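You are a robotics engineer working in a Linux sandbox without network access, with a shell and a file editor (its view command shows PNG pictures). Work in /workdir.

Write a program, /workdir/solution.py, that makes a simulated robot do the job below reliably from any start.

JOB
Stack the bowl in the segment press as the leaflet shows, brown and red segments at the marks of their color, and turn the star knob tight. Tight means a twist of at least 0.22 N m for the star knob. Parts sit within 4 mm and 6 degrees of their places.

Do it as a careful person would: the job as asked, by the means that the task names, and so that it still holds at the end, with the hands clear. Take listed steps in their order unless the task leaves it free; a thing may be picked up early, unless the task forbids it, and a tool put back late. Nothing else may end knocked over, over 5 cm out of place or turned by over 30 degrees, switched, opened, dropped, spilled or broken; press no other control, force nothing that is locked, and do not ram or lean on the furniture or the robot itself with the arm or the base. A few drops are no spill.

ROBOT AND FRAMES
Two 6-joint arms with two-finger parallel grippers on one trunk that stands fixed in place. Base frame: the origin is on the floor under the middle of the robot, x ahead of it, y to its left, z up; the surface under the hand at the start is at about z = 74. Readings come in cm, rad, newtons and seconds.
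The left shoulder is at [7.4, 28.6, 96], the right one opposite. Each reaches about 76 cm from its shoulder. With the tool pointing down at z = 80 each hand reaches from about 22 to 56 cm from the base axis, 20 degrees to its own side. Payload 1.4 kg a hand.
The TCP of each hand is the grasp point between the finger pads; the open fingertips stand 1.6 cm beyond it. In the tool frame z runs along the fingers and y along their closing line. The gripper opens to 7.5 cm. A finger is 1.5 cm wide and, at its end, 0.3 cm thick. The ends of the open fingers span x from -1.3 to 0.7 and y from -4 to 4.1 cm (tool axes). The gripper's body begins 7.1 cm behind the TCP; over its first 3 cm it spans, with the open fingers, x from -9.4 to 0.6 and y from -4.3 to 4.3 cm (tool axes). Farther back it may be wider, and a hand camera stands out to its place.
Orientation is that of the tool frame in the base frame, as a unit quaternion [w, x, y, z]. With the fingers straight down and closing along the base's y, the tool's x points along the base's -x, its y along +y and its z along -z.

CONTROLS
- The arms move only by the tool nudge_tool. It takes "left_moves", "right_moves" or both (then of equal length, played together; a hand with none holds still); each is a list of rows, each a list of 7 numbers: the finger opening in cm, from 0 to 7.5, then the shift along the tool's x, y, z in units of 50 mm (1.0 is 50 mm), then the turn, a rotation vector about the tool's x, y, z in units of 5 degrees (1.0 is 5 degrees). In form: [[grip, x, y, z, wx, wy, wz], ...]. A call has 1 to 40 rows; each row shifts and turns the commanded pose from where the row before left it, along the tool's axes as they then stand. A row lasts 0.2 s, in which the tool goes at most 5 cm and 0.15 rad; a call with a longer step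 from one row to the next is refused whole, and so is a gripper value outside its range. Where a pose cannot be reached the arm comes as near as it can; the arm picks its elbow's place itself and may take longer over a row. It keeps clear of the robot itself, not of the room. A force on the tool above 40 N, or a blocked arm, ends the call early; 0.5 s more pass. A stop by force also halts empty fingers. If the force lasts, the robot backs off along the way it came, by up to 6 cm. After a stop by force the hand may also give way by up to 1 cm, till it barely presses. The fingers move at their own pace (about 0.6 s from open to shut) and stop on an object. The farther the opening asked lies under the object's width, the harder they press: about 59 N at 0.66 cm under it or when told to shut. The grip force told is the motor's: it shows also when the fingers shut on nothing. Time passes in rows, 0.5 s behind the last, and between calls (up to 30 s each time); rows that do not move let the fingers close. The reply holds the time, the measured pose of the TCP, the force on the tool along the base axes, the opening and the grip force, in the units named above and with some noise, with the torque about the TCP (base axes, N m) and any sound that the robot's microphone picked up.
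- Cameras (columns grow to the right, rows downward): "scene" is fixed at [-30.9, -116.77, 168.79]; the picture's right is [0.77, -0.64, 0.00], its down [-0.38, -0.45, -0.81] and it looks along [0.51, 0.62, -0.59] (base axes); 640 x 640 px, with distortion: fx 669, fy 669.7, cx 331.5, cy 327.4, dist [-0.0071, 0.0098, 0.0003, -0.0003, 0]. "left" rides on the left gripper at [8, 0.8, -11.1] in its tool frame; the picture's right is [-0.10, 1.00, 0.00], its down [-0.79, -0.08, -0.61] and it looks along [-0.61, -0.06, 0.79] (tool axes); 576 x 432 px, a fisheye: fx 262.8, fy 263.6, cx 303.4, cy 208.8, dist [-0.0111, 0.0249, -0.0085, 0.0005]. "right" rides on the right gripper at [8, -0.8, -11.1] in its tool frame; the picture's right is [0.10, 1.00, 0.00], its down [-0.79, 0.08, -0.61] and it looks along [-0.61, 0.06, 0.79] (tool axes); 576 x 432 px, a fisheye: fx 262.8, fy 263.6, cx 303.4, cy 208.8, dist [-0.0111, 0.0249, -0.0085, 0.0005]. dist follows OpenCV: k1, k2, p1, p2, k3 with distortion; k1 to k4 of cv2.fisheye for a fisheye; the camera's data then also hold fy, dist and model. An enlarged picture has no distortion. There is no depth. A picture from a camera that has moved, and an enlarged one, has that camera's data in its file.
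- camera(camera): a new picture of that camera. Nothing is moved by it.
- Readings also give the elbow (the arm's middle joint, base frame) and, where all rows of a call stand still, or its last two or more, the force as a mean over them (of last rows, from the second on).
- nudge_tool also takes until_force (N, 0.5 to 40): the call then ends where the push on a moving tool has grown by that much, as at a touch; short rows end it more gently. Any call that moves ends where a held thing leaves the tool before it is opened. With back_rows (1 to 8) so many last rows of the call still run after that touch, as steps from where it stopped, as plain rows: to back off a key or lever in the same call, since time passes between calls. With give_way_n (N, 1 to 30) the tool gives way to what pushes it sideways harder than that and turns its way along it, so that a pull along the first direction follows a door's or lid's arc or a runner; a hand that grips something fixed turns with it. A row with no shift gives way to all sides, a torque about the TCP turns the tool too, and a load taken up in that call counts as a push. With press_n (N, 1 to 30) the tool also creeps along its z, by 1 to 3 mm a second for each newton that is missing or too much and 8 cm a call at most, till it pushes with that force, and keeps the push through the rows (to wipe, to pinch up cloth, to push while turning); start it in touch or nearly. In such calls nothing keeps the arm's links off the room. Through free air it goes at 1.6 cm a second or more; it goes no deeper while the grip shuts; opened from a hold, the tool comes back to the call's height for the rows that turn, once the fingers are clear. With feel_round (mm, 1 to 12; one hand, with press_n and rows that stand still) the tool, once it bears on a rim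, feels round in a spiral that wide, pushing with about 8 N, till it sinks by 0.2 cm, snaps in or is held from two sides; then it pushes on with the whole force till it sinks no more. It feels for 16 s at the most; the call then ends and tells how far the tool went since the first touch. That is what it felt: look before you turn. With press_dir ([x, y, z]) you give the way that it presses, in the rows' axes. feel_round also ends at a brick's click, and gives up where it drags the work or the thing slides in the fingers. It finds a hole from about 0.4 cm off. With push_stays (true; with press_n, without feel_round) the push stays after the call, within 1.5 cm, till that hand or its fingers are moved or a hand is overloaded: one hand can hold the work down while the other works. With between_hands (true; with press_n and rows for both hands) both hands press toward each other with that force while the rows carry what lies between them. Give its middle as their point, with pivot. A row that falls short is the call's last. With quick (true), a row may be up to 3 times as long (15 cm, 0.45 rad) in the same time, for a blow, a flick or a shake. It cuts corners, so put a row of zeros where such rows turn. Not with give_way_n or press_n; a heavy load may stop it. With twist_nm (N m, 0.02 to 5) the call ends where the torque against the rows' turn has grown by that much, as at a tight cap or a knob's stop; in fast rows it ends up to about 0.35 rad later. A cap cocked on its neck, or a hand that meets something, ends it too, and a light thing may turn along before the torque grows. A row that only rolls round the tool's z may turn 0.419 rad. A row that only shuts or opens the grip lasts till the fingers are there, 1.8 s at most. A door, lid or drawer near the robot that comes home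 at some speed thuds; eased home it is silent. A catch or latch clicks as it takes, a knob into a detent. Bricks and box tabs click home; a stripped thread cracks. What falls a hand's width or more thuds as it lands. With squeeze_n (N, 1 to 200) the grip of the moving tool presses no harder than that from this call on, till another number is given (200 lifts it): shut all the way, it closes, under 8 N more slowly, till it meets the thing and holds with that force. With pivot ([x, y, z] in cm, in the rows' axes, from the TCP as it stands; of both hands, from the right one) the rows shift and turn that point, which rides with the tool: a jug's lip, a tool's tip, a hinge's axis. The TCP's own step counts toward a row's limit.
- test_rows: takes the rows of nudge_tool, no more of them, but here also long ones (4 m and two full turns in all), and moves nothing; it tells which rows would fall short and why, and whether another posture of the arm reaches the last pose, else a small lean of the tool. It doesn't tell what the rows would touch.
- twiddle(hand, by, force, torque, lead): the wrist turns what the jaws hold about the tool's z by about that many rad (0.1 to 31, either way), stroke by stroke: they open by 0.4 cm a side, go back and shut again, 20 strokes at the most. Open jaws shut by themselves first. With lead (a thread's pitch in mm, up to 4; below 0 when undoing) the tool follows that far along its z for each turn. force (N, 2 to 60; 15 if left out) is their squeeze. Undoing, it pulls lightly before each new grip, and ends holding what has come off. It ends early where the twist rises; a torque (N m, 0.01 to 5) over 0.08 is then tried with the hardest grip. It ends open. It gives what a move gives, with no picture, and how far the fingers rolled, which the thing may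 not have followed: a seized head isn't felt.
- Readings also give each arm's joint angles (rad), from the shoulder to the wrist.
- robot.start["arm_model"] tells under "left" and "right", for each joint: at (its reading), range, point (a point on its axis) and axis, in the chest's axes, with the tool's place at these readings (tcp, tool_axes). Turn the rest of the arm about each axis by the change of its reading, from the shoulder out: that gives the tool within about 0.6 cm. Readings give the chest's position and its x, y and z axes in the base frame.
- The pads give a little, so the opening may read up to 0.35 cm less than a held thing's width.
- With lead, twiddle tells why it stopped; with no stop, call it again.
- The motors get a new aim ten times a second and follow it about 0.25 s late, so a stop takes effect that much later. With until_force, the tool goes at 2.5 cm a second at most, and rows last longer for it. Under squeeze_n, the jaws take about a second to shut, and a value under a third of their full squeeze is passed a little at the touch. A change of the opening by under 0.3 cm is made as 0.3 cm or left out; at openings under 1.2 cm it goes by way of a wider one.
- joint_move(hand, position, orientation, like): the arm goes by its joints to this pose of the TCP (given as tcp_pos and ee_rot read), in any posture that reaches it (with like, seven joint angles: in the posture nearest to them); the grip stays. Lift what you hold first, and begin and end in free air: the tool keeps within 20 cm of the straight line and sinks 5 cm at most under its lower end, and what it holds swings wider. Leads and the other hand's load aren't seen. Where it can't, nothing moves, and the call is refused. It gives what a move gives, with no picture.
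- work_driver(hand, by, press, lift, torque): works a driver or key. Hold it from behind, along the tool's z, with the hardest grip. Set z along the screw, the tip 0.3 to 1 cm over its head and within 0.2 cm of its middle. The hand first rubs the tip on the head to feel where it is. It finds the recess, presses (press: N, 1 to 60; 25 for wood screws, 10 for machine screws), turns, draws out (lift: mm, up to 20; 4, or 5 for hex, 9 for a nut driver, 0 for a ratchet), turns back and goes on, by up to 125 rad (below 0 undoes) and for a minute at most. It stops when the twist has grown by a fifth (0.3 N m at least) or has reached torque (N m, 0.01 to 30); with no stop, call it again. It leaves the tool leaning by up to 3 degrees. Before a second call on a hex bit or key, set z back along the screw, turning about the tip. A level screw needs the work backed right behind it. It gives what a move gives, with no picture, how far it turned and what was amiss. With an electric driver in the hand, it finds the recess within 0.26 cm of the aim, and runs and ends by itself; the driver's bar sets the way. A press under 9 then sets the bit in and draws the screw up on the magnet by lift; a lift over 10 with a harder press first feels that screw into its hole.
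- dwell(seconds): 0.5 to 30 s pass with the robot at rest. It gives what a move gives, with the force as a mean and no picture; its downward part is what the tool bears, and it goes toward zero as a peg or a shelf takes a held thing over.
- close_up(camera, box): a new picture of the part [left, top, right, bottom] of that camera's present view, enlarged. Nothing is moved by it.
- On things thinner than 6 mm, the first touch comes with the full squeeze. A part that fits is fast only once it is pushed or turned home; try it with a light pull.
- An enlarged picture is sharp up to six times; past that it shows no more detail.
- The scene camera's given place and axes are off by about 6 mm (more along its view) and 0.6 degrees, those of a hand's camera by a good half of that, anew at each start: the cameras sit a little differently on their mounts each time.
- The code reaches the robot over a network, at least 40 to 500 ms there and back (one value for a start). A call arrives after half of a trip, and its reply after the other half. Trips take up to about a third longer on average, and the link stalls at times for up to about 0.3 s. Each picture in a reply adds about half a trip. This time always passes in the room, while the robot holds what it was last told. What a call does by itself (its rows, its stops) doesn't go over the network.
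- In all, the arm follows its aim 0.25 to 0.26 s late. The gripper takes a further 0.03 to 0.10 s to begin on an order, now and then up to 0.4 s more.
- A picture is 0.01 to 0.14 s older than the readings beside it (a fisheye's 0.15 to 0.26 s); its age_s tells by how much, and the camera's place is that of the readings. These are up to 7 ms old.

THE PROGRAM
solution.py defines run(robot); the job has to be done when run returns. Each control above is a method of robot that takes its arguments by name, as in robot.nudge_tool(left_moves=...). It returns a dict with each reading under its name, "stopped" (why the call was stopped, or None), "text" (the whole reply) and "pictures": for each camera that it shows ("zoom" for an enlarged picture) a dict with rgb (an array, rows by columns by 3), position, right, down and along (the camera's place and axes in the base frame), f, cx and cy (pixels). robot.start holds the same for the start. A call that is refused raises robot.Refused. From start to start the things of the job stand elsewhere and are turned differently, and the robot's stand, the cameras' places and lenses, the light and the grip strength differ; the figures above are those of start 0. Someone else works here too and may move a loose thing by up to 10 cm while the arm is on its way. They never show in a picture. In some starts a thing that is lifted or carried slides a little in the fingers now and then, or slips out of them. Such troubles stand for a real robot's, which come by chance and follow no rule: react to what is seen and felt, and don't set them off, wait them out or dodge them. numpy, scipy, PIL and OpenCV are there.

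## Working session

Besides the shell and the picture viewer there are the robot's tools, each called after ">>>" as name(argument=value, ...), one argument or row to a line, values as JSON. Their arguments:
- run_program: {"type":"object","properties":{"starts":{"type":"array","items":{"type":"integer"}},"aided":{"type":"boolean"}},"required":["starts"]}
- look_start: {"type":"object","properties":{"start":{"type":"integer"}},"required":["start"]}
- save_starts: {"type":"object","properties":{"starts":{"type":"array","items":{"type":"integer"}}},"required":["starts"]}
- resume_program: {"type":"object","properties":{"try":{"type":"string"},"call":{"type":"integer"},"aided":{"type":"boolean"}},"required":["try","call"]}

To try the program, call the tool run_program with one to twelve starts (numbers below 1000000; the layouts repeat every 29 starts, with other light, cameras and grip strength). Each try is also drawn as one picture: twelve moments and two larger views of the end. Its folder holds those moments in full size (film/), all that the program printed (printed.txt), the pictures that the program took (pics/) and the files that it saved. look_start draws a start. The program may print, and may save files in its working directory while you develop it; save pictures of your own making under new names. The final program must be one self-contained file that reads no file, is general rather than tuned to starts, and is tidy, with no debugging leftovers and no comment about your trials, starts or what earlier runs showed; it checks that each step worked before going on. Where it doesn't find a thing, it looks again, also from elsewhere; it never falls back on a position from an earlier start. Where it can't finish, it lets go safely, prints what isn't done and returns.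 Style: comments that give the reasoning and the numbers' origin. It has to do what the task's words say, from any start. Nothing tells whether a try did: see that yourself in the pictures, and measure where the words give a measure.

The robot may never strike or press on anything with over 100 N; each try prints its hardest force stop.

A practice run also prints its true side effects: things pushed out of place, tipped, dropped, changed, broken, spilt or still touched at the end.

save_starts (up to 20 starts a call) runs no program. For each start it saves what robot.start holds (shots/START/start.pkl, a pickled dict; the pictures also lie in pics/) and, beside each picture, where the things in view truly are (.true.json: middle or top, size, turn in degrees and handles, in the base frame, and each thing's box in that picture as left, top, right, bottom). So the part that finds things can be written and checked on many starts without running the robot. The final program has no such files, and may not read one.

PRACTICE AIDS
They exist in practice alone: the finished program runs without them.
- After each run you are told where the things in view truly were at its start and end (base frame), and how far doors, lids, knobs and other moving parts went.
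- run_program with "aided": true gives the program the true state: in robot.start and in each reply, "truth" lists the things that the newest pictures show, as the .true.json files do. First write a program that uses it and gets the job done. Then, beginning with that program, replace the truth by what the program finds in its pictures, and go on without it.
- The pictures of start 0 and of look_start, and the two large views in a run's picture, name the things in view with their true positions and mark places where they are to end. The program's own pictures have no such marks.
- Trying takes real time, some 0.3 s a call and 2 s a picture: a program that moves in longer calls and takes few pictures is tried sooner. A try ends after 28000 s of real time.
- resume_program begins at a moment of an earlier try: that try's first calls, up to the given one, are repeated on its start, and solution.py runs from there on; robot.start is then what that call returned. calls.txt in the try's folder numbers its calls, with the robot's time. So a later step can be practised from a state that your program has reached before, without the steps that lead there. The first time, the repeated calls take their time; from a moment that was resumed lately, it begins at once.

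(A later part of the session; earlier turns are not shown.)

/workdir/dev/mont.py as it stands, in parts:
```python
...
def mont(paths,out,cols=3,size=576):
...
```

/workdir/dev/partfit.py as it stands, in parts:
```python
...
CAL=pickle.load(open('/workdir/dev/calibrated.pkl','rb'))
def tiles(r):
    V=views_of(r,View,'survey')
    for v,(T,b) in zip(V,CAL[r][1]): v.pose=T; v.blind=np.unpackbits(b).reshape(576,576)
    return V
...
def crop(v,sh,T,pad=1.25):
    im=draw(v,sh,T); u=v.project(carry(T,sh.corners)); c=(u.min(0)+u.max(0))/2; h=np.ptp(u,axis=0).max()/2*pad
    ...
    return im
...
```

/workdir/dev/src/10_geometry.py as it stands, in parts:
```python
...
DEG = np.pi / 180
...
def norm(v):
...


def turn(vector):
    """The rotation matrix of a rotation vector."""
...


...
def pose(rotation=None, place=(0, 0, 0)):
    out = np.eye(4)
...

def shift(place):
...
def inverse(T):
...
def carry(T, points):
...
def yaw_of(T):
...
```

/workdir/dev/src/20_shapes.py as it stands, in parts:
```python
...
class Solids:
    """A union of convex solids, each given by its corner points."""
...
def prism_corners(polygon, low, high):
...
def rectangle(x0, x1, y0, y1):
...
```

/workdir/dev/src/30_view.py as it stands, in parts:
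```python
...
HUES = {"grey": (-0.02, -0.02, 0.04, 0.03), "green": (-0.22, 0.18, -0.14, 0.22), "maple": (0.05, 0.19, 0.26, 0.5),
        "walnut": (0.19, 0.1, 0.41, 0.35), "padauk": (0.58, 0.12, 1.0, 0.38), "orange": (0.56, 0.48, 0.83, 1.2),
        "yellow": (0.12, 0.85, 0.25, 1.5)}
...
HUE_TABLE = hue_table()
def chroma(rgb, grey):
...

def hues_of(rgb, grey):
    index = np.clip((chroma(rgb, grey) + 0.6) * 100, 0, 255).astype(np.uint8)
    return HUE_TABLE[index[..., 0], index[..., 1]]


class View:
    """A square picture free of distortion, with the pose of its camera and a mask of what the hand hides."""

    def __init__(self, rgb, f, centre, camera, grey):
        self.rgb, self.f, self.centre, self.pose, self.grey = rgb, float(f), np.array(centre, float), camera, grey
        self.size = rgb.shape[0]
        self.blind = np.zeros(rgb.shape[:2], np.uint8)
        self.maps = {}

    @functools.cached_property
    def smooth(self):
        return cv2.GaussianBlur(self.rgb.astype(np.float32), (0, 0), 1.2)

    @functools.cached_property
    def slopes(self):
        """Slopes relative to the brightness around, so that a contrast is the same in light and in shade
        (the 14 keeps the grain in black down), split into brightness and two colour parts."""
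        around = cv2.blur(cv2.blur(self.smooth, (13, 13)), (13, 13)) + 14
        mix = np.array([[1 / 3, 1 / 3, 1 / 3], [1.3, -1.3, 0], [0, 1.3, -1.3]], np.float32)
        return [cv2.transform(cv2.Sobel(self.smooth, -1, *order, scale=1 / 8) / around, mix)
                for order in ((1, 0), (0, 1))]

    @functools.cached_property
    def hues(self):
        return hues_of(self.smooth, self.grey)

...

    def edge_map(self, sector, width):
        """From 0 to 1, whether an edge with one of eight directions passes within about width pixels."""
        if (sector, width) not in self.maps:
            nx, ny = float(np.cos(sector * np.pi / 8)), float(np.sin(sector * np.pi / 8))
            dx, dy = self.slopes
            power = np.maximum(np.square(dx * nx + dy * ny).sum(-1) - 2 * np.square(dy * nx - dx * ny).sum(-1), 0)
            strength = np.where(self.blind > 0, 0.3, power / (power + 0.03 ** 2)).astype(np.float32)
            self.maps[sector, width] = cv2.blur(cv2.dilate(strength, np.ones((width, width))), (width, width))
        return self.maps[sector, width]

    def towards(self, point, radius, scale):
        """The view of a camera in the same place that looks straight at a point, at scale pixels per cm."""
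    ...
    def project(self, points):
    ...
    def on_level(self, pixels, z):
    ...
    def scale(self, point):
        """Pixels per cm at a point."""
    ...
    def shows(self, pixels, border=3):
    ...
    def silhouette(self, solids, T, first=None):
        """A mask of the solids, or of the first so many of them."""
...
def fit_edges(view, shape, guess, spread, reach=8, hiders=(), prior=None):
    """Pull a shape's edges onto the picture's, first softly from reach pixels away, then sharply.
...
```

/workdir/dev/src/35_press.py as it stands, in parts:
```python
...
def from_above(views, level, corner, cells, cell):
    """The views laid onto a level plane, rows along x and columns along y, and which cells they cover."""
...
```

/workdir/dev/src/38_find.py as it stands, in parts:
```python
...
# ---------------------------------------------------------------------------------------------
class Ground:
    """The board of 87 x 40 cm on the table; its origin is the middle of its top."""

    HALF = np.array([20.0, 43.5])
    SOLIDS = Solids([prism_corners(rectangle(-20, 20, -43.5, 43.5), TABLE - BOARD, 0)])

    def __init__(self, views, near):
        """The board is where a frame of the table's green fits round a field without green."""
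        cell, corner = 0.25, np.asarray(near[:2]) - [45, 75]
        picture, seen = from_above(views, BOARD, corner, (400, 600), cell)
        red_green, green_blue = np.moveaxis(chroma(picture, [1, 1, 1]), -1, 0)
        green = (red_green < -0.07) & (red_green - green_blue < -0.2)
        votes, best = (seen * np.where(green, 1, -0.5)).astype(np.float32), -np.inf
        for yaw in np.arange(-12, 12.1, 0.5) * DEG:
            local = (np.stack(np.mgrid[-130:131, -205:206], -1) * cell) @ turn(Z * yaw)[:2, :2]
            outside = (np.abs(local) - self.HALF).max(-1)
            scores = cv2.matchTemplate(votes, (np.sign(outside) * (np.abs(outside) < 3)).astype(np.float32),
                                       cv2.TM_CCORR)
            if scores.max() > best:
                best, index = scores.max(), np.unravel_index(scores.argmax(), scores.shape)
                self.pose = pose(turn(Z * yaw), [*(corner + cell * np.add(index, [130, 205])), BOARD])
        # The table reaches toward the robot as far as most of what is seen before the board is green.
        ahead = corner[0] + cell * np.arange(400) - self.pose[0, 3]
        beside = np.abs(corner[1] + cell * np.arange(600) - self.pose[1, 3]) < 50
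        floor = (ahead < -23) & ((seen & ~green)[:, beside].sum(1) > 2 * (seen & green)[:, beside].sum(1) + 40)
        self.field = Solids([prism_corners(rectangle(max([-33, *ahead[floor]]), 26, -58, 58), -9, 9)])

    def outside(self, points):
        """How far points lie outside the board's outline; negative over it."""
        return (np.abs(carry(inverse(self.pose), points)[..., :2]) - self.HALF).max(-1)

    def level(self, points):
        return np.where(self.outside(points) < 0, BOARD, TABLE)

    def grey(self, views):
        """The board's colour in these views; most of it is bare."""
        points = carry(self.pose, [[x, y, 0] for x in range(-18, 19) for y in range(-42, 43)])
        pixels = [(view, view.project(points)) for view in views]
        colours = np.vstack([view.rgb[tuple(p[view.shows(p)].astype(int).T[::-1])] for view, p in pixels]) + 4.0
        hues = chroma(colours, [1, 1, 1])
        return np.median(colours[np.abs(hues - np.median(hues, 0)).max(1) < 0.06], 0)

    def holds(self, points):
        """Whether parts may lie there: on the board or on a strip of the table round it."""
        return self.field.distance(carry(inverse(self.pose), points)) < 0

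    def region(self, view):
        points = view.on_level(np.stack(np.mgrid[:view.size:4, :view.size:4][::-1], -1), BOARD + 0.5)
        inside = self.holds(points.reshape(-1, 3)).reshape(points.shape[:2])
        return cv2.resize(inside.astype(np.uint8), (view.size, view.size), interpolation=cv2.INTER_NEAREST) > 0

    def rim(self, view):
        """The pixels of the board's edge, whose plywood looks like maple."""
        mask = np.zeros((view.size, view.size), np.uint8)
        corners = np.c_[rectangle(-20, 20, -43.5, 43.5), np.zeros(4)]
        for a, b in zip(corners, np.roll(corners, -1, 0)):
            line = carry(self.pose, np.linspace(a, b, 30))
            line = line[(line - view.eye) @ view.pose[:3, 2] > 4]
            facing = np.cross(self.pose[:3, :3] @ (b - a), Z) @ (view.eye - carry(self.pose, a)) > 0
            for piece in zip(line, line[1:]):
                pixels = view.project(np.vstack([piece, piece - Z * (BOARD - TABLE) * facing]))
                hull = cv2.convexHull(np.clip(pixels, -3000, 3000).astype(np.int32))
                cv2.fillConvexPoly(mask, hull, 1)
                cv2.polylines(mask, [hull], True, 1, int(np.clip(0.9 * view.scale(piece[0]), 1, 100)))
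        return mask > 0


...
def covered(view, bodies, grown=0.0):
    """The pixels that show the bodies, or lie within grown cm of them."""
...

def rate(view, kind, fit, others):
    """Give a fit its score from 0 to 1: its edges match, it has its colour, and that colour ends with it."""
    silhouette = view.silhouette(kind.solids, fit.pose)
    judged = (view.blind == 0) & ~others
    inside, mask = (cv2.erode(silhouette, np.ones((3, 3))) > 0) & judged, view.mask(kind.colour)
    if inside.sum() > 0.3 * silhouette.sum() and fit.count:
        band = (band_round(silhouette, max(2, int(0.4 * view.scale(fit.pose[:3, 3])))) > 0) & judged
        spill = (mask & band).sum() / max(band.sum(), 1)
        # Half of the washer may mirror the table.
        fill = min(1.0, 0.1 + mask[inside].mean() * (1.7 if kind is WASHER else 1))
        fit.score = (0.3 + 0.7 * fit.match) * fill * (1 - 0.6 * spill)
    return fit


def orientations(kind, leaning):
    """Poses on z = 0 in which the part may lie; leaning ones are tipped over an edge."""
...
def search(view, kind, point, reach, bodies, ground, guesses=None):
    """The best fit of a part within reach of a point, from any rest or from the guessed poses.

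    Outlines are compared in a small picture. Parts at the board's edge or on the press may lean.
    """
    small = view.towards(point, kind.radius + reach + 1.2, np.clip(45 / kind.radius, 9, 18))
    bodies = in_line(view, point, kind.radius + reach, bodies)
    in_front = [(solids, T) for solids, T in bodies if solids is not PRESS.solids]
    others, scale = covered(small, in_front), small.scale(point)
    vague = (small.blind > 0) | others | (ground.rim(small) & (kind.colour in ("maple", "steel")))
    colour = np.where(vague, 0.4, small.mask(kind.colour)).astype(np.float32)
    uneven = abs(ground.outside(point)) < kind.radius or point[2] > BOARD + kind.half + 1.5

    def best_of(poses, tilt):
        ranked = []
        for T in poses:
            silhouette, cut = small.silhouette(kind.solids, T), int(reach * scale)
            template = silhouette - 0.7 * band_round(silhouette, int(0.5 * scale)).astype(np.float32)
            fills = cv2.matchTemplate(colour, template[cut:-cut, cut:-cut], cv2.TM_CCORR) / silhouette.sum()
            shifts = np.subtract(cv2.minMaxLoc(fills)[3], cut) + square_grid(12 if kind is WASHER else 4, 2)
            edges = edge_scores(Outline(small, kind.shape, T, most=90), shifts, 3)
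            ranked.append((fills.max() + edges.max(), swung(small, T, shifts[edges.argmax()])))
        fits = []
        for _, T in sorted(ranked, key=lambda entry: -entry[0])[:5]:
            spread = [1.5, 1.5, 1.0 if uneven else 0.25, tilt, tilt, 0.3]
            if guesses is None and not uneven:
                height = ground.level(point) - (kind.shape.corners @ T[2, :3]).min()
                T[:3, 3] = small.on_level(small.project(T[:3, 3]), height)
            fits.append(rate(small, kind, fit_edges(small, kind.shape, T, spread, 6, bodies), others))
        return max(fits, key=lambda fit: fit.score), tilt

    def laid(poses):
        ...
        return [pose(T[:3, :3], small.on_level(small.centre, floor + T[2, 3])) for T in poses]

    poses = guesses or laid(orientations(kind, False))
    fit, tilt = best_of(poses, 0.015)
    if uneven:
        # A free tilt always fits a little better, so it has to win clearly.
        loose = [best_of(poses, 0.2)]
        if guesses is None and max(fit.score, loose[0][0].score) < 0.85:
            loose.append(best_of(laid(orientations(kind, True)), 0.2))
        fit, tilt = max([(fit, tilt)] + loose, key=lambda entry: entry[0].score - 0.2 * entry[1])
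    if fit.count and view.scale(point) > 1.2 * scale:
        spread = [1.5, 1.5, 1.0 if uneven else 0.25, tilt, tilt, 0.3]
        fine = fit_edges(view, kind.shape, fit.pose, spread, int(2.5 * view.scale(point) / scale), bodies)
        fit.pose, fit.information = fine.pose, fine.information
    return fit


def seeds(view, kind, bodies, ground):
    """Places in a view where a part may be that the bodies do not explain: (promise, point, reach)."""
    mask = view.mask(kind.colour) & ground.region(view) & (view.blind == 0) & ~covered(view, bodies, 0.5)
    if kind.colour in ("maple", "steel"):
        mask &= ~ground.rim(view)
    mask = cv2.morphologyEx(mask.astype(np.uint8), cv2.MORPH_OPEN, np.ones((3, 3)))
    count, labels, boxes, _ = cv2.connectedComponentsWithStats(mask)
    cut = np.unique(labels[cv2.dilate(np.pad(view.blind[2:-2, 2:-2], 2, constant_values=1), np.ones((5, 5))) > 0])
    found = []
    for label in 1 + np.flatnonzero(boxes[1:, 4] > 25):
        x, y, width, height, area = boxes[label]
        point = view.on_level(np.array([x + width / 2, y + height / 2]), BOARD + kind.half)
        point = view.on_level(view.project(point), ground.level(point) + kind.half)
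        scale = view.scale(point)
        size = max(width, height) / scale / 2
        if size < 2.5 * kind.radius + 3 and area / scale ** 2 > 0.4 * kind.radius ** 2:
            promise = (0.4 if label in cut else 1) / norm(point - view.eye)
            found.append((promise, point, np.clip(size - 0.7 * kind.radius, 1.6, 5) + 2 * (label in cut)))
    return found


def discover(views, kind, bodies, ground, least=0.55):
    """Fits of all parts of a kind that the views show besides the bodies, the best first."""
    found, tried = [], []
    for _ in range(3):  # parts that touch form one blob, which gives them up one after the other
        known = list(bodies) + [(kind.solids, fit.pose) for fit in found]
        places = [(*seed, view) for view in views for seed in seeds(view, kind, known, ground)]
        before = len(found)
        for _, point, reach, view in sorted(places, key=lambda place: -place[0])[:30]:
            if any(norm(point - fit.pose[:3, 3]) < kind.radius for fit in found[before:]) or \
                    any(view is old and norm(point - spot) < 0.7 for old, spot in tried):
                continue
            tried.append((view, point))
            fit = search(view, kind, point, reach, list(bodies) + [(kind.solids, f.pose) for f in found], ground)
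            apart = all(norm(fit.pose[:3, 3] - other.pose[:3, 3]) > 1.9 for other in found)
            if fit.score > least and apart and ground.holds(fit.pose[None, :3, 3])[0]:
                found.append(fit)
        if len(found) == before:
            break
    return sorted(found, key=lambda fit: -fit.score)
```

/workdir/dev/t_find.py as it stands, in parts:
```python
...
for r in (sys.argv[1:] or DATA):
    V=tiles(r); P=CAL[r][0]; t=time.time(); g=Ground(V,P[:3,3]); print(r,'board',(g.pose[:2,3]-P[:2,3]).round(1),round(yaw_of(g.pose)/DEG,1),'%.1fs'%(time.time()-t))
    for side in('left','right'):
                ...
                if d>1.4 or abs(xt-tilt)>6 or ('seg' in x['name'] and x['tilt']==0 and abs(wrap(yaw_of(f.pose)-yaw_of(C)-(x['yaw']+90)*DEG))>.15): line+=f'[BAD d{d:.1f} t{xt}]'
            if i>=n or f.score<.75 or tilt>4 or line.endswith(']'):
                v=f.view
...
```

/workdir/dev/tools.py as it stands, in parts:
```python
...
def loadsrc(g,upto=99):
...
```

View /tmp/c.png

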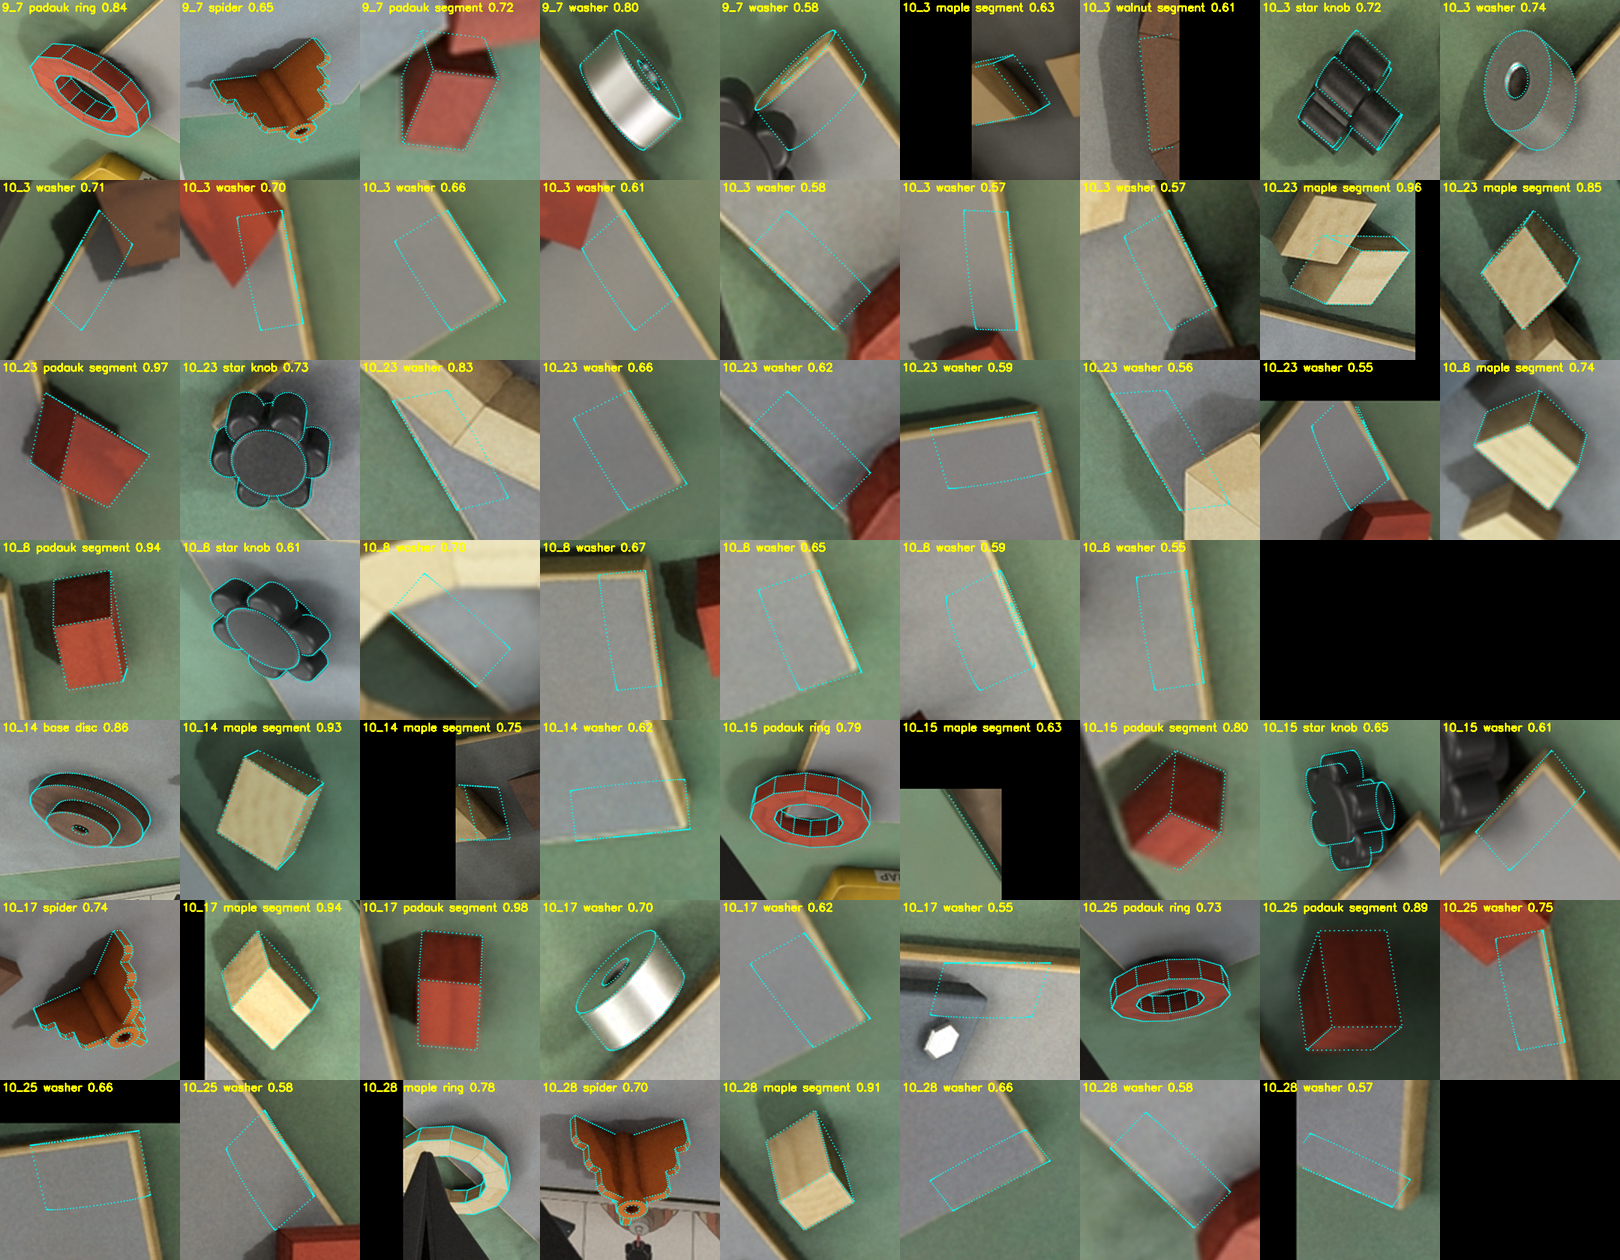

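```bash
cd /workdir/dev; python3 - <<'E'
p='src/30_view.py'; s=open(p).read()
old=s[s.index('    @functools.cached_property\n    def hues(self):'):s.index('    def edge_map(')]
new='''    @functools.cached_property
    def hues(self):
        index = np.clip((chroma(self.smooth, self.grey) + 0.6) * 100, 0, 255).astype(np.uint8)
        return HUE_TABLE[index[..., 0], index[..., 1]]

    def mask(self, colour):
        return self.hues == list(HUES).index(colour)

'''
s=s.replace(old,new)
s=s.replace(s[s.index('def hues_of'):s.index('class View:')],'')
open(p,'w').write(s)
p='src/38_find.py'; s=open(p).read()
old=s[s.index('    def region(self, view):'):s.index('    def rim(self, view):')]
new='''    def region(self, view, test):
        """The pixels whose point at the board's height passes a test."""
        points = view.on_level(np.stack(np.mgrid[2:view.size:4, 2:view.size:4][::-1], -1), BOARD)
        passed = test(points.reshape(-1, 3)).reshape(points.shape[:2]).astype(np.uint8)
        return cv2.resize(passed, (view.size, view.size), interpolation=cv2.INTER_NEAREST) > 0

    def colour(self, view, colour):
        """Which pixels have a material's colour, and which of them cannot be told from the board's edge.

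        Steel and black are greys. They stand out against the table, and against the board by their brightness.
        """
        if colour not in view.maps:
            if colour in HUES:
                mask = view.mask(colour)
            else:
                value, board = view.smooth.mean(-1), self.region(view, lambda points: self.outside(points) < 0)
                grey, reach = view.mask("grey"), int(5 * view.scale(view.on_level(np.full(2, view.size / 2), BOARD)))
                bare = (grey & board).astype(np.float32) + 1e-3
                for _ in range(2):
                    around = cv2.blur(value * bare, (2 * reach + 1,) * 2) / cv2.blur(bare, (2 * reach + 1,) * 2)
                    bare *= np.where(np.abs(value - around) < 0.15 * around, 1, 0.1)
                if colour == "black":
                    mask = grey & (value < np.where(board, 0.75 * around, 0.7 * view.grey[1]))
                else:
                    mask = np.where(board, (value > 1.12 * around) & (grey | view.mask("green")), grey & (value > 40))
            view.maps[colour] = mask, self.rim(view) & (colour in ("maple", "steel"))
        return view.maps[colour]

'''
s=s.replace(old,new)
s=s.replace('def rate(view, kind, fit, others):','def rate(view, kind, fit, others, ground):')
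s=s.replace('''    judged = (view.blind == 0) & ~others
    inside, mask = (cv2.erode(silhouette, np.ones((3, 3))) > 0) & judged, view.mask(kind.colour)
    if inside.sum() > 0.3 * silhouette.sum() and fit.count:''','''    mask, rim = ground.colour(view, kind.colour)
    judged = (view.blind == 0) & ~others & ~rim
    inside = (cv2.erode(silhouette, np.ones((3, 3))) > 0) & judged
    if inside.sum() > 0.3 * silhouette.sum() and fit.count:''')
s=s.replace('''        fit.score = (0.3 + 0.7 * fit.match) * fill * (1 - 0.6 * spill)''','''        whole = 1 - 0.4 * view.blind[silhouette > 0].mean()
        fit.score = (0.3 + 0.7 * fit.match) * fill * whole * (1 - (0.3 if kind is KNOB else 0.6) * spill)''')
s=s.replace('''    vague = (small.blind > 0) | others | (ground.rim(small) & (kind.colour in ("maple", "steel")))
    colour = np.where(vague, 0.4, small.mask(kind.colour)).astype(np.float32)''','''    mask, rim = ground.colour(small, kind.colour)
    colour = np.where((small.blind > 0) | others | rim, 0.4, mask).astype(np.float32)''')
s=s.replace("6, bodies), others))","6, bodies), others, ground))")
old=s[s.index('    mask = view.mask(kind.colour) & ground.region'):s.index('    mask = cv2.morphologyEx')]
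s=s.replace(old,'''    mask, rim = ground.colour(view, kind.colour)
    mask = mask & ~rim & ground.region(view, ground.holds) & (view.blind == 0) & ~covered(view, bodies, 0.5)
''')
s=s.replace("apart = all(norm(fit.pose[:3, 3] - other.pose[:3, 3]) > 1.9 for other in found)","apart = all(norm(fit.pose[:3, 3] - other.pose[:3, 3]) > max(1.9, 0.8 * kind.radius) for other in found)")
open(p,'w').write(s)
E
cat > both.sh <<'E'
export OMP_NUM_THREADS=1 OPENBLAS_NUM_THREADS=1; rm -f /tmp/a.png /tmp/b.png /tmp/c.png; (python3 t_find.py 9_7 10_3 10_23 10_8 > /tmp/o1 2>&1 & OUT=/tmp/b.png python3 t_find.py 10_14 10_15 10_17 10_25 10_28 > /tmp/o2 2>&1; wait); cat /tmp/o1 /tmp/o2 | grep -v board
cd /tmp; python3 -c "
from PIL import Image
a=Image.open('a.png');b=Image.open('b.png');c=Image.new('RGB',(a.width,a.height+b.height));c.paste(a,(0,0));c.paste(b,(0,a.height));c.save('c.png');print(c.size)"
E
sed -i 's/if i>=n or f.score<.75 or tilt>4 or/if i>=n or f.score<.7 or kind is WASHER or/' t_find.py; bash both.sh
```

```text
 | walnut r 1.0s 0.89 | maple ri 0.3s 0.88 | padauk r 0.5s 0.84t14 | spider 0.3s 0.66 | base dis 0.5s 0.91 | maple se 6.3s 0.90 0.90 0.89 0.87 0.84 0.83 | walnut s 1.1s 0.92 0.92 0.87 | padauk s 1.3s 0.76 0.72t89 MISSING | star kno 4.2s 0.81 | washer 2.8s 0.80t85
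 | walnut r 0.7s 0.81 | maple ri 0.6s 0.82 | padauk r 0.4s 0.83 | spider 0.3s 0.80 | base dis 0.5s 0.89 | maple se 7.4s 0.91 0.91 0.90 0.89 0.88 0.87 EXTRA0.57t90[BAD d2.8 t0] | walnut s 2.2s 0.95 0.92 0.90 | padauk s 0.8s 0.96 0.91 0.82 | star kno 6.2s 0.80t89 | washer 3.2s 0.78t47 EXTRA0.71t60
 | walnut r 1.0s 0.89 | maple ri 1.1s 0.83 | padauk r 0.6s 0.81 | spider 0.3s 0.87 | base dis 0.9s 0.92 | maple se 6.1s 0.98t90 0.91 0.90 0.89 0.89 0.84t90 | walnut s 2.3s 0.94 0.93 0.90 | padauk s 1.4s 0.97t34 0.94 0.91 | star kno 4.9s 0.77 | washer 1.6s MISSING
 | walnut r 0.5s 0.89 | maple ri 2.8s 0.84 | padauk r 0.6s 0.80 | spider 0.5s 0.85 | base dis 0.6s 0.89 | maple se 4.3s 0.93 0.92 0.91 0.91 0.89 0.74 | walnut s 1.0s 0.95 0.94 0.94 | padauk s 0.7s 0.95 0.94 0.94t90 | star kno 2.5s 0.65 | washer 5.4s 0.85 EXTRA0.61t59 EXTRA0.56t89
 | walnut r 1.0s 0.88 | maple ri 0.5s 0.82 | padauk r 0.3s 0.80 | spider 0.3s 0.77 | base dis 0.7s 0.91 | maple se 8.4s 0.93t90 0.93 0.92 0.92 0.86 0.85 EXTRA0.61t13[BAD d6.3 t0] | walnut s 1.3s 0.95 0.94 0.93 | padauk s 0.8s 0.99 0.95 0.94 | star kno 3.5s 0.82 | washer 3.8s 0.83
 | walnut r 0.7s 0.89 | maple ri 0.3s 0.85 | padauk r 0.3s 0.79t15 | spider 0.3s 0.79 | base dis 0.4s 0.92 | maple se 5.1s 0.92 0.92 0.91 0.91 0.87 0.82 | walnut s 1.0s 0.93 0.91 0.90 | padauk s 1.0s 0.95 0.92 0.75t90 | star kno 5.0s 0.65t78 | washer 2.7s 0.82
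 | walnut r 0.5s 0.88 | maple ri 0.3s 0.85 | padauk r 0.8s 0.81 | spider 0.3s 0.74 | base dis 0.6s 0.90 | maple se 5.4s 0.94t90 0.93 0.92 0.92 0.91 0.91 | walnut s 1.4s 0.94 0.93 0.90 | padauk s 0.9s 0.98t90 0.94 0.90 | star kno 2.9s 0.80 | washer 3.2s 0.66t89
 | walnut r 0.5s 0.74 | maple ri 1.1s 0.82 | padauk r 0.4s 0.73t14 | spider 0.3s 0.85 | base dis 0.7s 0.91 | maple se 9.2s 0.95 0.94 0.93 0.91 0.84 0.82 | walnut s 2.4s 0.96 0.95 0.94 | padauk s 1.0s 0.97 0.89t89 0.87 | star kno 5.6s 0.84 | washer 2.6s 0.86
 | walnut r 1.1s 0.87 | maple ri 0.5s 0.68t11 | padauk r 0.5s 0.83 | spider 0.3s 0.70 | base dis 1.3s 0.90 | maple se 3.2s 0.93 0.93 0.92 0.91t90 0.91 0.91 | walnut s 2.8s 0.94 0.93 0.92 | padauk s 0.7s 0.94 0.93 0.92 | star kno 5.8s 0.83 | washer 4.4s 0.87 EXTRA0.56t88
(1620, 360)
```

```bash
cd /workdir/dev; cat > t_dbg.py <<'E'
from partfit import *
loadsrc(globals())
ims=[]
for r,kind,near in (('9_7',PADAUK,(42,74)),('10_23',WASHER,(28,-52))):
    V=tiles(r); P=CAL[r][0]; g=Ground(V,P[:3,3])
    for side in('left','right'):
        W=[v for v in V if v.log['side']==side]; grey=g.grey(W)
        for v in W: v.grey=grey
    bodies=[(PRESS.solids,P)]
    if kind is PADAUK: bodies+=[(kind.solids,f.pose) for f in discover(V,kind,bodies,g)]; print([b[1][:3,3] for b in bodies])
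    p=np.r_[near,75.5]
    for i,v in enumerate(V):
        if (p-v.eye)@v.pose[:3,2]>5 and v.shows(v.project(p),2):
            s=v.towards(p,7,14); m,rim=g.colour(s,kind.colour); im=s.rgb.copy(); ims.append(im.copy()); im[m]=(255,0,255); im[rim]//=2; ims.append(im)
            for pr,pt,re in seeds(v,kind,bodies,g):
                if norm(pt[:2]-near)<6:
                    f=search(v,kind,pt,re,bodies,g); print(r,i,pt,re,f.score,f.match,f.pose[:3,3]); ims.append(crop(v,kind.shape,f.pose,1.5))
mont(ims,'/tmp/a.png',8,197)
E
python3 t_dbg.py
```

```text
[array([38.939, 29.881, 75.5  ]), array([38.91 , 73.138, 76.423]), array([43.929, 76.039, 75.125])]
```

View /tmp/a.png

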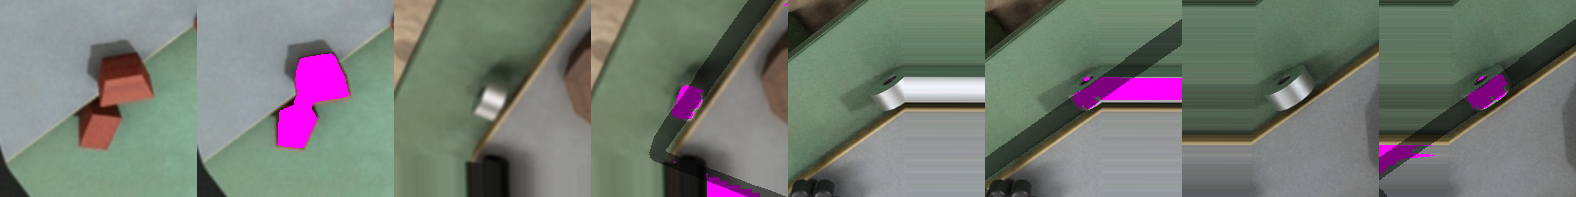

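```bash
cd /workdir/dev; python3 - <<'E'
p='src/38_find.py'; s=open(p).read()
old=s[s.index('class Ground:'):s.index('    def level(self, points):')]
new='''class Ground:
    """The board of about 86 x 39 cm on the table; its origin is the middle of its top."""

    def __init__(self, views, near):
        """The board is where a frame of the table's green fits round a field without green."""
        cell, corner, self.half = 0.25, np.asarray(near[:2]) - [45, 75], np.array([19.5, 43.0])
        picture, seen = from_above(views, BOARD, corner, (400, 600), cell)
        red_green, green_blue = np.moveaxis(chroma(picture, [1, 1, 1]), -1, 0)
        green = (red_green < -0.07) & (red_green - green_blue < -0.2)
        votes, best = (seen * np.where(green, 1, -0.5)).astype(np.float32), -np.inf
        for yaw in np.arange(-12, 12.1, 0.5) * DEG:
            local = (np.stack(np.mgrid[-130:131, -205:206], -1) * cell) @ turn(Z * yaw)[:2, :2]
            outside = (np.abs(local) - self.half).max(-1)
            scores = cv2.matchTemplate(votes, (np.sign(outside) * (np.abs(outside) < 3)).astype(np.float32),
                                       cv2.TM_CCORR)
            if scores.max() > best:
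                best, index = scores.max(), np.unravel_index(scores.argmax(), scores.shape)
                self.pose = pose(turn(Z * yaw), [*(corner + cell * np.add(index, [130, 205])), BOARD])
        # Each edge is then moved to where the green begins.
        local = (corner + cell * np.argwhere(seen) - self.pose[:2, 3]) @ self.pose[:2, :2]
        votes, edges = np.where(green[seen], 1, -0.7), np.zeros((2, 2))
        for axis, side in np.ndindex(2, 2):
            out = (2 * side - 1) * local[:, axis] - self.half[axis]
            by = (np.abs(out) < 3) & (np.abs(local[:, 1 - axis]) < self.half[1 - axis] - 2)
            edges[axis, side] = self.half[axis] + max(np.arange(-2, 2.1, 0.1), key=lambda edge: votes[by][
                out[by] > edge].sum() - 3 * abs(edge))
        # The table reaches toward the robot as far as most of what is seen before the board is green.
        before = np.abs(local[:, 1]) < 50
        front = max(np.arange(-33, -23, 0.25), key=lambda x: votes[before & (local[:, 0] > x)].sum() - 3 * x)
        self.field = Solids([prism_corners(rectangle(front, 26, -58, 58), -9, 9)])
        self.pose, self.half = self.pose @ shift([*(edges[:, 1] - edges[:, 0]) / 2, 0]), edges.mean(1)
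        self.corners = np.c_[np.multiply(rectangle(-1, 1, -1, 1), self.half), np.zeros(4)]
        self.solids = Solids([prism_corners(self.corners[:, :2], TABLE - BOARD, 0)])

    def outside(self, points):
        """How far points lie outside the board's outline; negative over it."""
        return (np.abs(carry(inverse(self.pose), points)[..., :2]) - self.half).max(-1)

'''
s=s.replace(old,new)
s=s.replace('''        corners = np.c_[rectangle(-20, 20, -43.5, 43.5), np.zeros(4)]
        for a, b in zip(corners, np.roll(corners, -1, 0)):''','''        for a, b in zip(self.corners, np.roll(self.corners, -1, 0)):''')
s=s.replace("view.maps[colour] = mask, self.rim(view) & (colour in (\"maple\", \"steel\"))","""rim = self.rim(view) if colour in ("maple", "steel") else np.zeros_like(mask)
            view.maps[colour] = mask, rim & ~(mask & (value > 1.12 * around)) if colour == "steel" else rim""")
open(p,'w').write(s)
E
sed -i "s/round(yaw_of(g.pose)\/DEG,1),/round(yaw_of(g.pose)\/DEG,1),g.half*2,g.field.points[:,0].min(),/" t_find.py
sed -i "s/(42,74)/(31,75)/" t_dbg.py; python3 t_dbg.py; python3 - <<'E'
from partfit import *
loadsrc(globals())
for r in DATA:
    V=tiles(r); P=CAL[r][0]; g=Ground(V,P[:3,3]); print(r,(g.pose[:2,3]-P[:2,3]).round(1),round(yaw_of(g.pose)/DEG,1),g.half*2,g.field.points[:,0].min())
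E
```

```text
[array([38.939, 29.881, 75.5  ]), array([38.91 , 73.138, 76.423]), array([43.929, 76.039, 75.125])]
9_7 1 [31.654 76.099 75.1  ] 1.6 0.525793496913805 0.36215704679489136 [31.303 75.406 75.476]
10_23 4 [ 28.318 -54.107  74.75 ] 1.6 0.6846891612866346 0.5607941746711731 [ 27.872 -51.646  77.021]
10_23 6 [ 28.377 -52.108  74.75 ] 1.6 0.6489557162122894 0.7887638807296753 [ 28.724 -50.992  73.974]
10_23 7 [ 28.451 -50.651  74.75 ] 1.6 0.7728374242782592 0.6754820346832275 [ 27.851 -51.079  75.087]
10_23 7 [ 28.433 -52.088  74.75 ] 1.6 0.7674058079719543 0.6677225828170776 [ 27.875 -51.093  75.017]
9_7 [ 9.5 -0. ] -0.5 [40.1 86.5] -27.5
10_3 [8.5 0.3] -0.5 [39.1 88.6] -23.25
10_8 [ 8.4 -0.4] -0.5 [39.8 88. ] -25.75
10_14 [8.5 0.6] 0.5 [38.6 87.9] -26.75
10_15 [9.7 0. ] -0.5 [40.8 87.4] -27.5
10_17 [ 9.3 -0.1] -0.5 [40.1 87.8] -27.0
10_23 [9.  0.7] -0.5 [39.7 88.3] -27.0
10_25 [12.4  0.4] 0.5 [39.4 88.3] -26.5
10_28 [9.4 0.3] -0.5 [40.9 88.7] -26.75
```

View /tmp/a.png

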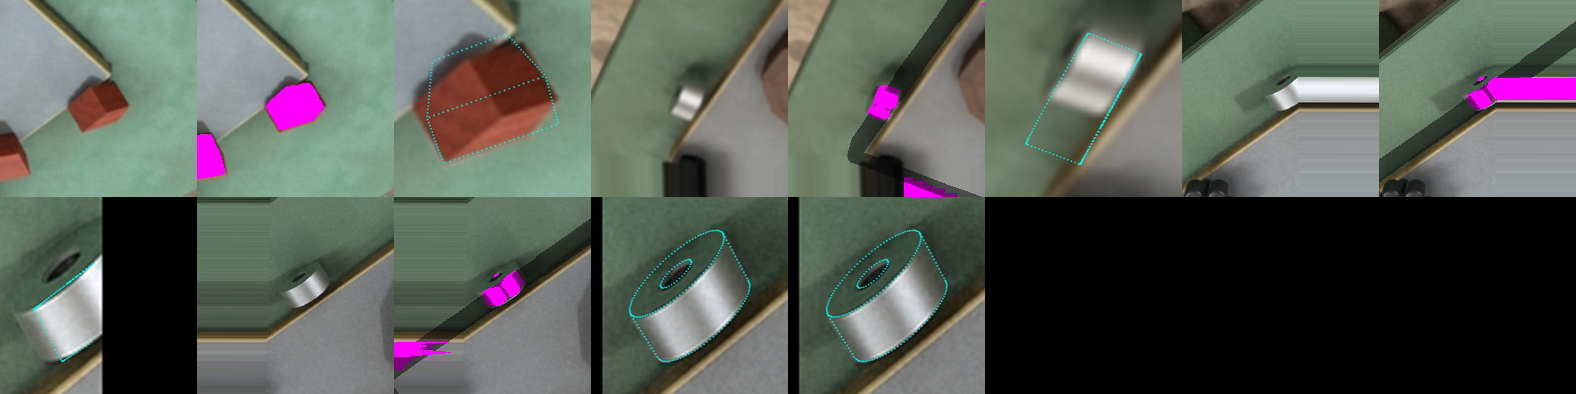

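```bash
cd /workdir/dev; python3 - <<'E'
p='src/38_find.py'; s=open(p).read()
old=s[s.index('        # Each edge is then moved'):s.index('    def outside(self, points):')]
new='''        # The table reaches toward the robot as far as most of what is seen before the board is green.
        local = (corner + cell * np.argwhere(seen) - self.pose[:2, 3]) @ self.pose[:2, :2]
        votes = np.where(green[seen], 1, -0.7) * (np.abs(local[:, 1]) < 50)
        front = max(np.arange(-33, -23, 0.25), key=lambda x: votes[local[:, 0] > x].sum() - 3 * x)
        self.field = Solids([prism_corners(rectangle(front, 26, -58, 58), -9, 9)])

    def trim(self, views):
        """Move each edge to where the board's grey ends."""
        edges, offsets = np.zeros((2, 2)), np.arange(-2.5, 2.5, 0.1)
        for axis, side in np.ndindex(2, 2):
            along = np.arange(2 - self.half[1 - axis], self.half[1 - axis] - 2, 0.5)
            local = np.zeros((len(offsets), len(along), 3))
            local[..., axis], local[..., 1 - axis] = (2 * side - 1) * (self.half[axis] + offsets[:, None]), along
            votes = -0.01 * np.sign(offsets)
            for view in views:
                pixels = view.project(carry(self.pose, local))
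                column, row = np.moveaxis(np.clip(pixels, 0, view.size - 1).astype(int), -1, 0)
                grey = view.mask("grey")[row, column] & (view.smooth[row, column, 1] > 0.4 * view.grey[1])
                votes += (view.shows(pixels).all(0) * (grey - 0.3)).sum(1)
            edges[axis, side] = self.half[axis] + offsets[np.cumsum(votes).argmax()] + 0.1
        self.pose, self.half = self.pose @ shift([*(edges[:, 1] - edges[:, 0]) / 2, 0]), edges.mean(1)
        self.corners = np.c_[np.multiply(rectangle(-1, 1, -1, 1), self.half), np.zeros(4)]
        self.solids = Solids([prism_corners(self.corners[:, :2], TABLE - BOARD, 0)])

'''
s=s.replace(old,new)
s=s.replace("    def best_of(poses, tilt):","    def best_of(poses, tilt, tries=5):")
s=s.replace("key=lambda entry: -entry[0])[:5]:","key=lambda entry: -entry[0])[:tries]:")
s=s.replace("""            fits.append(rate(small, kind, fit_edges(small, kind.shape, T, spread, 6, bodies), others, ground))""","""            if tilt > 0.1:
                T = fit_edges(small, kind.shape, T, spread, 9, bodies).pose
            fits.append(rate(small, kind, fit_edges(small, kind.shape, T, spread, 6, bodies), others, ground))""")
s=s.replace("loose.append(best_of(laid(orientations(kind, True)), 0.2))","loose.append(best_of(laid(orientations(kind, True)), 0.2, 12))")
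open(p,'w').write(s)
for p in('t_find.py','t_dbg.py'):
    s=open(p).read(); s=s.replace("        for v in W: v.grey=grey\n","        for v in W: v.grey=grey\n    g.trim(V); print(r,'trim',g.pose[:2,3]-P[:2,3],g.half*2)\n"); open(p,'w').write(s)
E
bash both.sh
```

```text
9_7 trim [9.905 0.292] [40.2 87.3]
 | walnut r 0.6s 0.89 | maple ri 0.3s 0.88 | padauk r 1.1s 0.84t13 | spider 0.3s 0.65 | base dis 0.9s 0.91 | maple se 1.3s 0.90 0.90 0.89 0.87 0.84 0.83 | walnut s 1.2s 0.92 0.92 0.87 | padauk s 2.3s 0.92t32 0.76 0.72t89 | star kno 7.3s 0.81 | washer 5.2s 0.76t90
10_3 trim [9.592 0.043] [39.9 87.5]
 | walnut r 1.1s 0.81 | maple ri 0.8s 0.83 | padauk r 0.8s 0.80 | spider 0.3s 0.80 | base dis 0.8s 0.89 | maple se 4.8s 0.93 0.91 0.90 0.89 0.89 0.88 EXTRA0.57t90[BAD d2.8 t0] | walnut s 2.4s 0.95 0.92 0.90 | padauk s 1.1s 0.96 0.91 0.82 | star kno 8.6s 0.80t89 | washer 3.6s 0.78t47
10_23 trim [9.801 0.141] [40.5 86.5]
 | walnut r 2.5s 0.89 | maple ri 2.2s 0.83 | padauk r 1.1s 0.81 | spider 0.3s 0.87 | base dis 1.7s 0.92 | maple se 3.0s 0.91 0.90 0.89 0.89 0.86t90 0.85t90 | walnut s 2.5s 0.94 0.93 0.90 | padauk s 1.7s 0.97t34 0.94 0.91 | star kno 7.5s 0.77 | washer 3.7s 0.78t90
10_8 trim [ 9.644 -0.164] [40.1 86.7]
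 | walnut r 0.5s 0.89 | maple ri 1.0s 0.84 | padauk r 1.4s 0.80 | spider 1.2s 0.85 | base dis 1.2s 0.89 | maple se 1.4s 0.93 0.92 0.91 0.91 0.89 0.74 | walnut s 2.6s 0.95 0.94 0.94 | padauk s 0.8s 0.95 0.94 0.94t90 | star kno 3.5s 0.65 | washer 9.8s 0.85 EXTRA0.63t60 EXTRA0.57t74
10_14 trim [9.9   0.012] [40.4 87.8]
 | walnut r 0.7s 0.88 | maple ri 0.3s 0.82 | padauk r 0.7s 0.80 | spider 0.3s 0.77 | base dis 1.5s 0.91 | maple se 3.9s 0.93t90 0.93 0.92 0.92 0.86 0.85 | walnut s 2.6s 0.95 0.94 0.93 | padauk s 1.0s 0.99 0.95 0.94 | star kno 5.8s 0.82 | washer 5.0s MISSING
10_15 trim [9.894 0.092] [40.  87.1]
 | walnut r 0.7s 0.89 | maple ri 0.3s 0.85 | padauk r 0.7s 0.78t15 | spider 0.3s 0.79 | base dis 0.7s 0.92 | maple se 1.5s 0.92 0.92 0.91 0.91 0.87 0.82 | walnut s 1.9s 0.93 0.91 0.90 | padauk s 1.4s 0.95 0.92 0.75t90 | star kno 6.3s 0.69t49 | washer 4.2s 0.82
10_17 trim [ 9.892 -0.16 ] [40.3 87. ]
 | walnut r 0.5s 0.88 | maple ri 0.3s 0.85 | padauk r 1.8s 0.81 | spider 0.3s 0.74 | base dis 0.9s 0.90 | maple se 1.3s 0.94t90 0.93 0.92 0.92 0.91 0.91 | walnut s 2.0s 0.94 0.93 0.90 | padauk s 0.8s 0.98t90 0.94 0.90 | star kno 3.9s 0.80 | washer 5.0s 0.78t84 EXTRA0.67t58
10_25 trim [13.705 -0.037] [40.3 87.3]
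 | walnut r 0.4s 0.74 | maple ri 0.8s 0.82 | padauk r 1.3s 0.69t14 | spider 0.3s 0.85 | base dis 1.9s 0.91 | maple se 7.6s 0.95 0.94 0.94 0.93 0.91 0.88 | walnut s 3.4s 0.95 0.94 0.94 | padauk s 1.0s 0.97 0.90t89 0.87 | star kno 8.3s 0.83 | washer 3.8s 0.86
10_28 trim [10.094  0.086] [40.8 87.3]
 | walnut r 2.7s 0.87 | maple ri 0.7s 0.69t11 | padauk r 1.1s 0.83 | spider 0.3s 0.70 | base dis 2.6s 0.90 | maple se 1.8s 0.93 0.93 0.92 0.92 0.91t90 0.91 | walnut s 5.1s 0.94 0.93 0.92 | padauk s 1.0s 0.94 0.93 0.92 | star kno 9.0s 0.83 | washer 5.1s 0.87
(1620, 360)
```

```bash
cd /workdir/dev; sed -i "s/for r,kind,near in .*/for r,kind,near in (('10_14',WASHER,(27.5,-56)),('10_15',KNOB,(30,-16))):/" t_dbg.py; python3 t_dbg.py
```

```text
10_14 trim [9.9   0.012] [40.4 87.8]
10_14 6 [ 23.504 -54.149  76.25 ] 1.6 0.4521413674637409 0.3166407644748688 [ 23.493 -52.029  76.962]
10_14 8 [ 27.239 -58.071  76.25 ] 3.6 0.27893464381991284 0.17554068565368652 [ 29.757 -58.17   77.23 ]
10_14 8 [ 30.228 -59.683  76.25 ] 1.6 0.32563538070598086 0.1339554637670517 [ 29.951 -59.087  77.234]
10_15 trim [9.894 0.092] [40.  87.1]
10_15 4 [ 30.268 -15.651  75.45 ] 1.6 0.7602321199421116 0.6959971785545349 [ 30.29  -16.378  74.844]
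10_15 9 [ 30.471 -15.379  75.45 ] 1.6 0.7211692424295358 0.6101270914077759 [ 30.022 -15.721  75.828]
10_15 10 [ 30.78  -15.398  75.45 ] 1.6 0.6932683801485066 0.5811847448348999 [ 30.383 -15.401  76.003]
```

View /tmp/a.png

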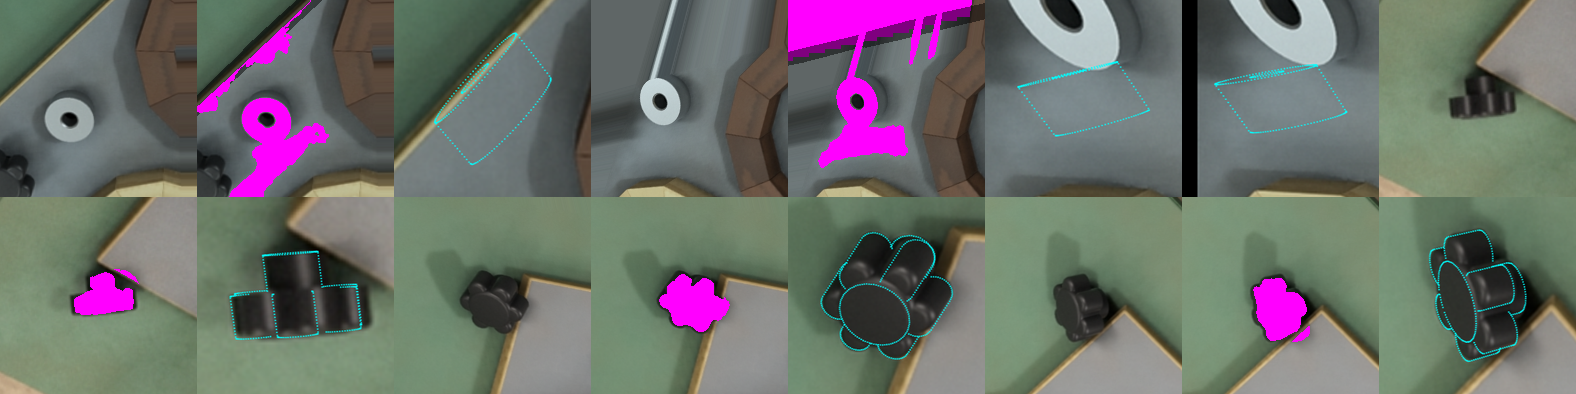

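```bash
cd /workdir/dev; python3 - <<'E'
p='src/38_find.py'; s=open(p).read()
old=s[s.index('    mask = cv2.morphologyEx(mask.astype'):s.index('    cut = np.unique(labels')]
new='''    masks = [mask]
    if kind is WASHER:  # a sharp edge parts it from a patch of light beside it
        masks.append(mask & (np.hypot(*(slope[..., 0] for slope in view.slopes)) < 0.02))
    border = cv2.dilate(np.pad(view.blind[2:-2, 2:-2], 2, constant_values=1), np.ones((5, 5))) > 0
    found = []
    for mask in masks:
        opened = cv2.morphologyEx(mask.astype(np.uint8), cv2.MORPH_OPEN, np.ones((3, 3)))
        _, labels, boxes, _ = cv2.connectedComponentsWithStats(opened)
        for label in 1 + np.flatnonzero(boxes[1:, 4] > 25):
            x, y, width, height, area = boxes[label]
            middle = np.array([x + width / 2, y + height / 2])
            point = view.on_level(middle, ground.level(view.on_level(middle, BOARD + kind.half)) + kind.half)
            scale, cut = view.scale(point), label in labels[border]
            size = max(width, height) / scale / 2
            if size < 2.5 * kind.radius + 3 and area / scale ** 2 > 0.4 * kind.radius ** 2:
                promise = (0.4 if cut else 1) / norm(point - view.eye)
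                found.append((promise, point, np.clip(size - 0.7 * kind.radius, 1.6, 5) + 2 * cut))
    return found


'''
s=s[:s.index('    mask = cv2.morphologyEx(mask.astype')]+new+s[s.index('def discover('):]
s=s.replace("    mask = mask & ~rim & ground.region","    mask = mask & ~rim & ground.region")
open(p,'w').write(s)
E
bash both.sh | grep -v trim | sed 's/.*star kno/kno/'
```

```text
kno 7.0s 0.81 | washer 5.4s 0.76t90
kno 8.2s 0.80t89 | washer 4.5s 0.78t47
kno 7.5s 0.77 | washer 4.2s 0.78t90
kno 4.2s 0.65 | washer 8.2s 0.86 EXTRA0.64t59 EXTRA0.58t74
kno 5.4s 0.82 | washer 4.0s 0.85
kno 5.9s 0.69t49 | washer 3.6s 0.83
kno 4.7s 0.80 | washer 3.8s 0.78t84 EXTRA0.67t58
kno 7.6s 0.83 | washer 4.0s 0.86 EXTRA0.56t89
kno 8.3s 0.83 | washer 4.4s 0.87
(1620, 540)
```

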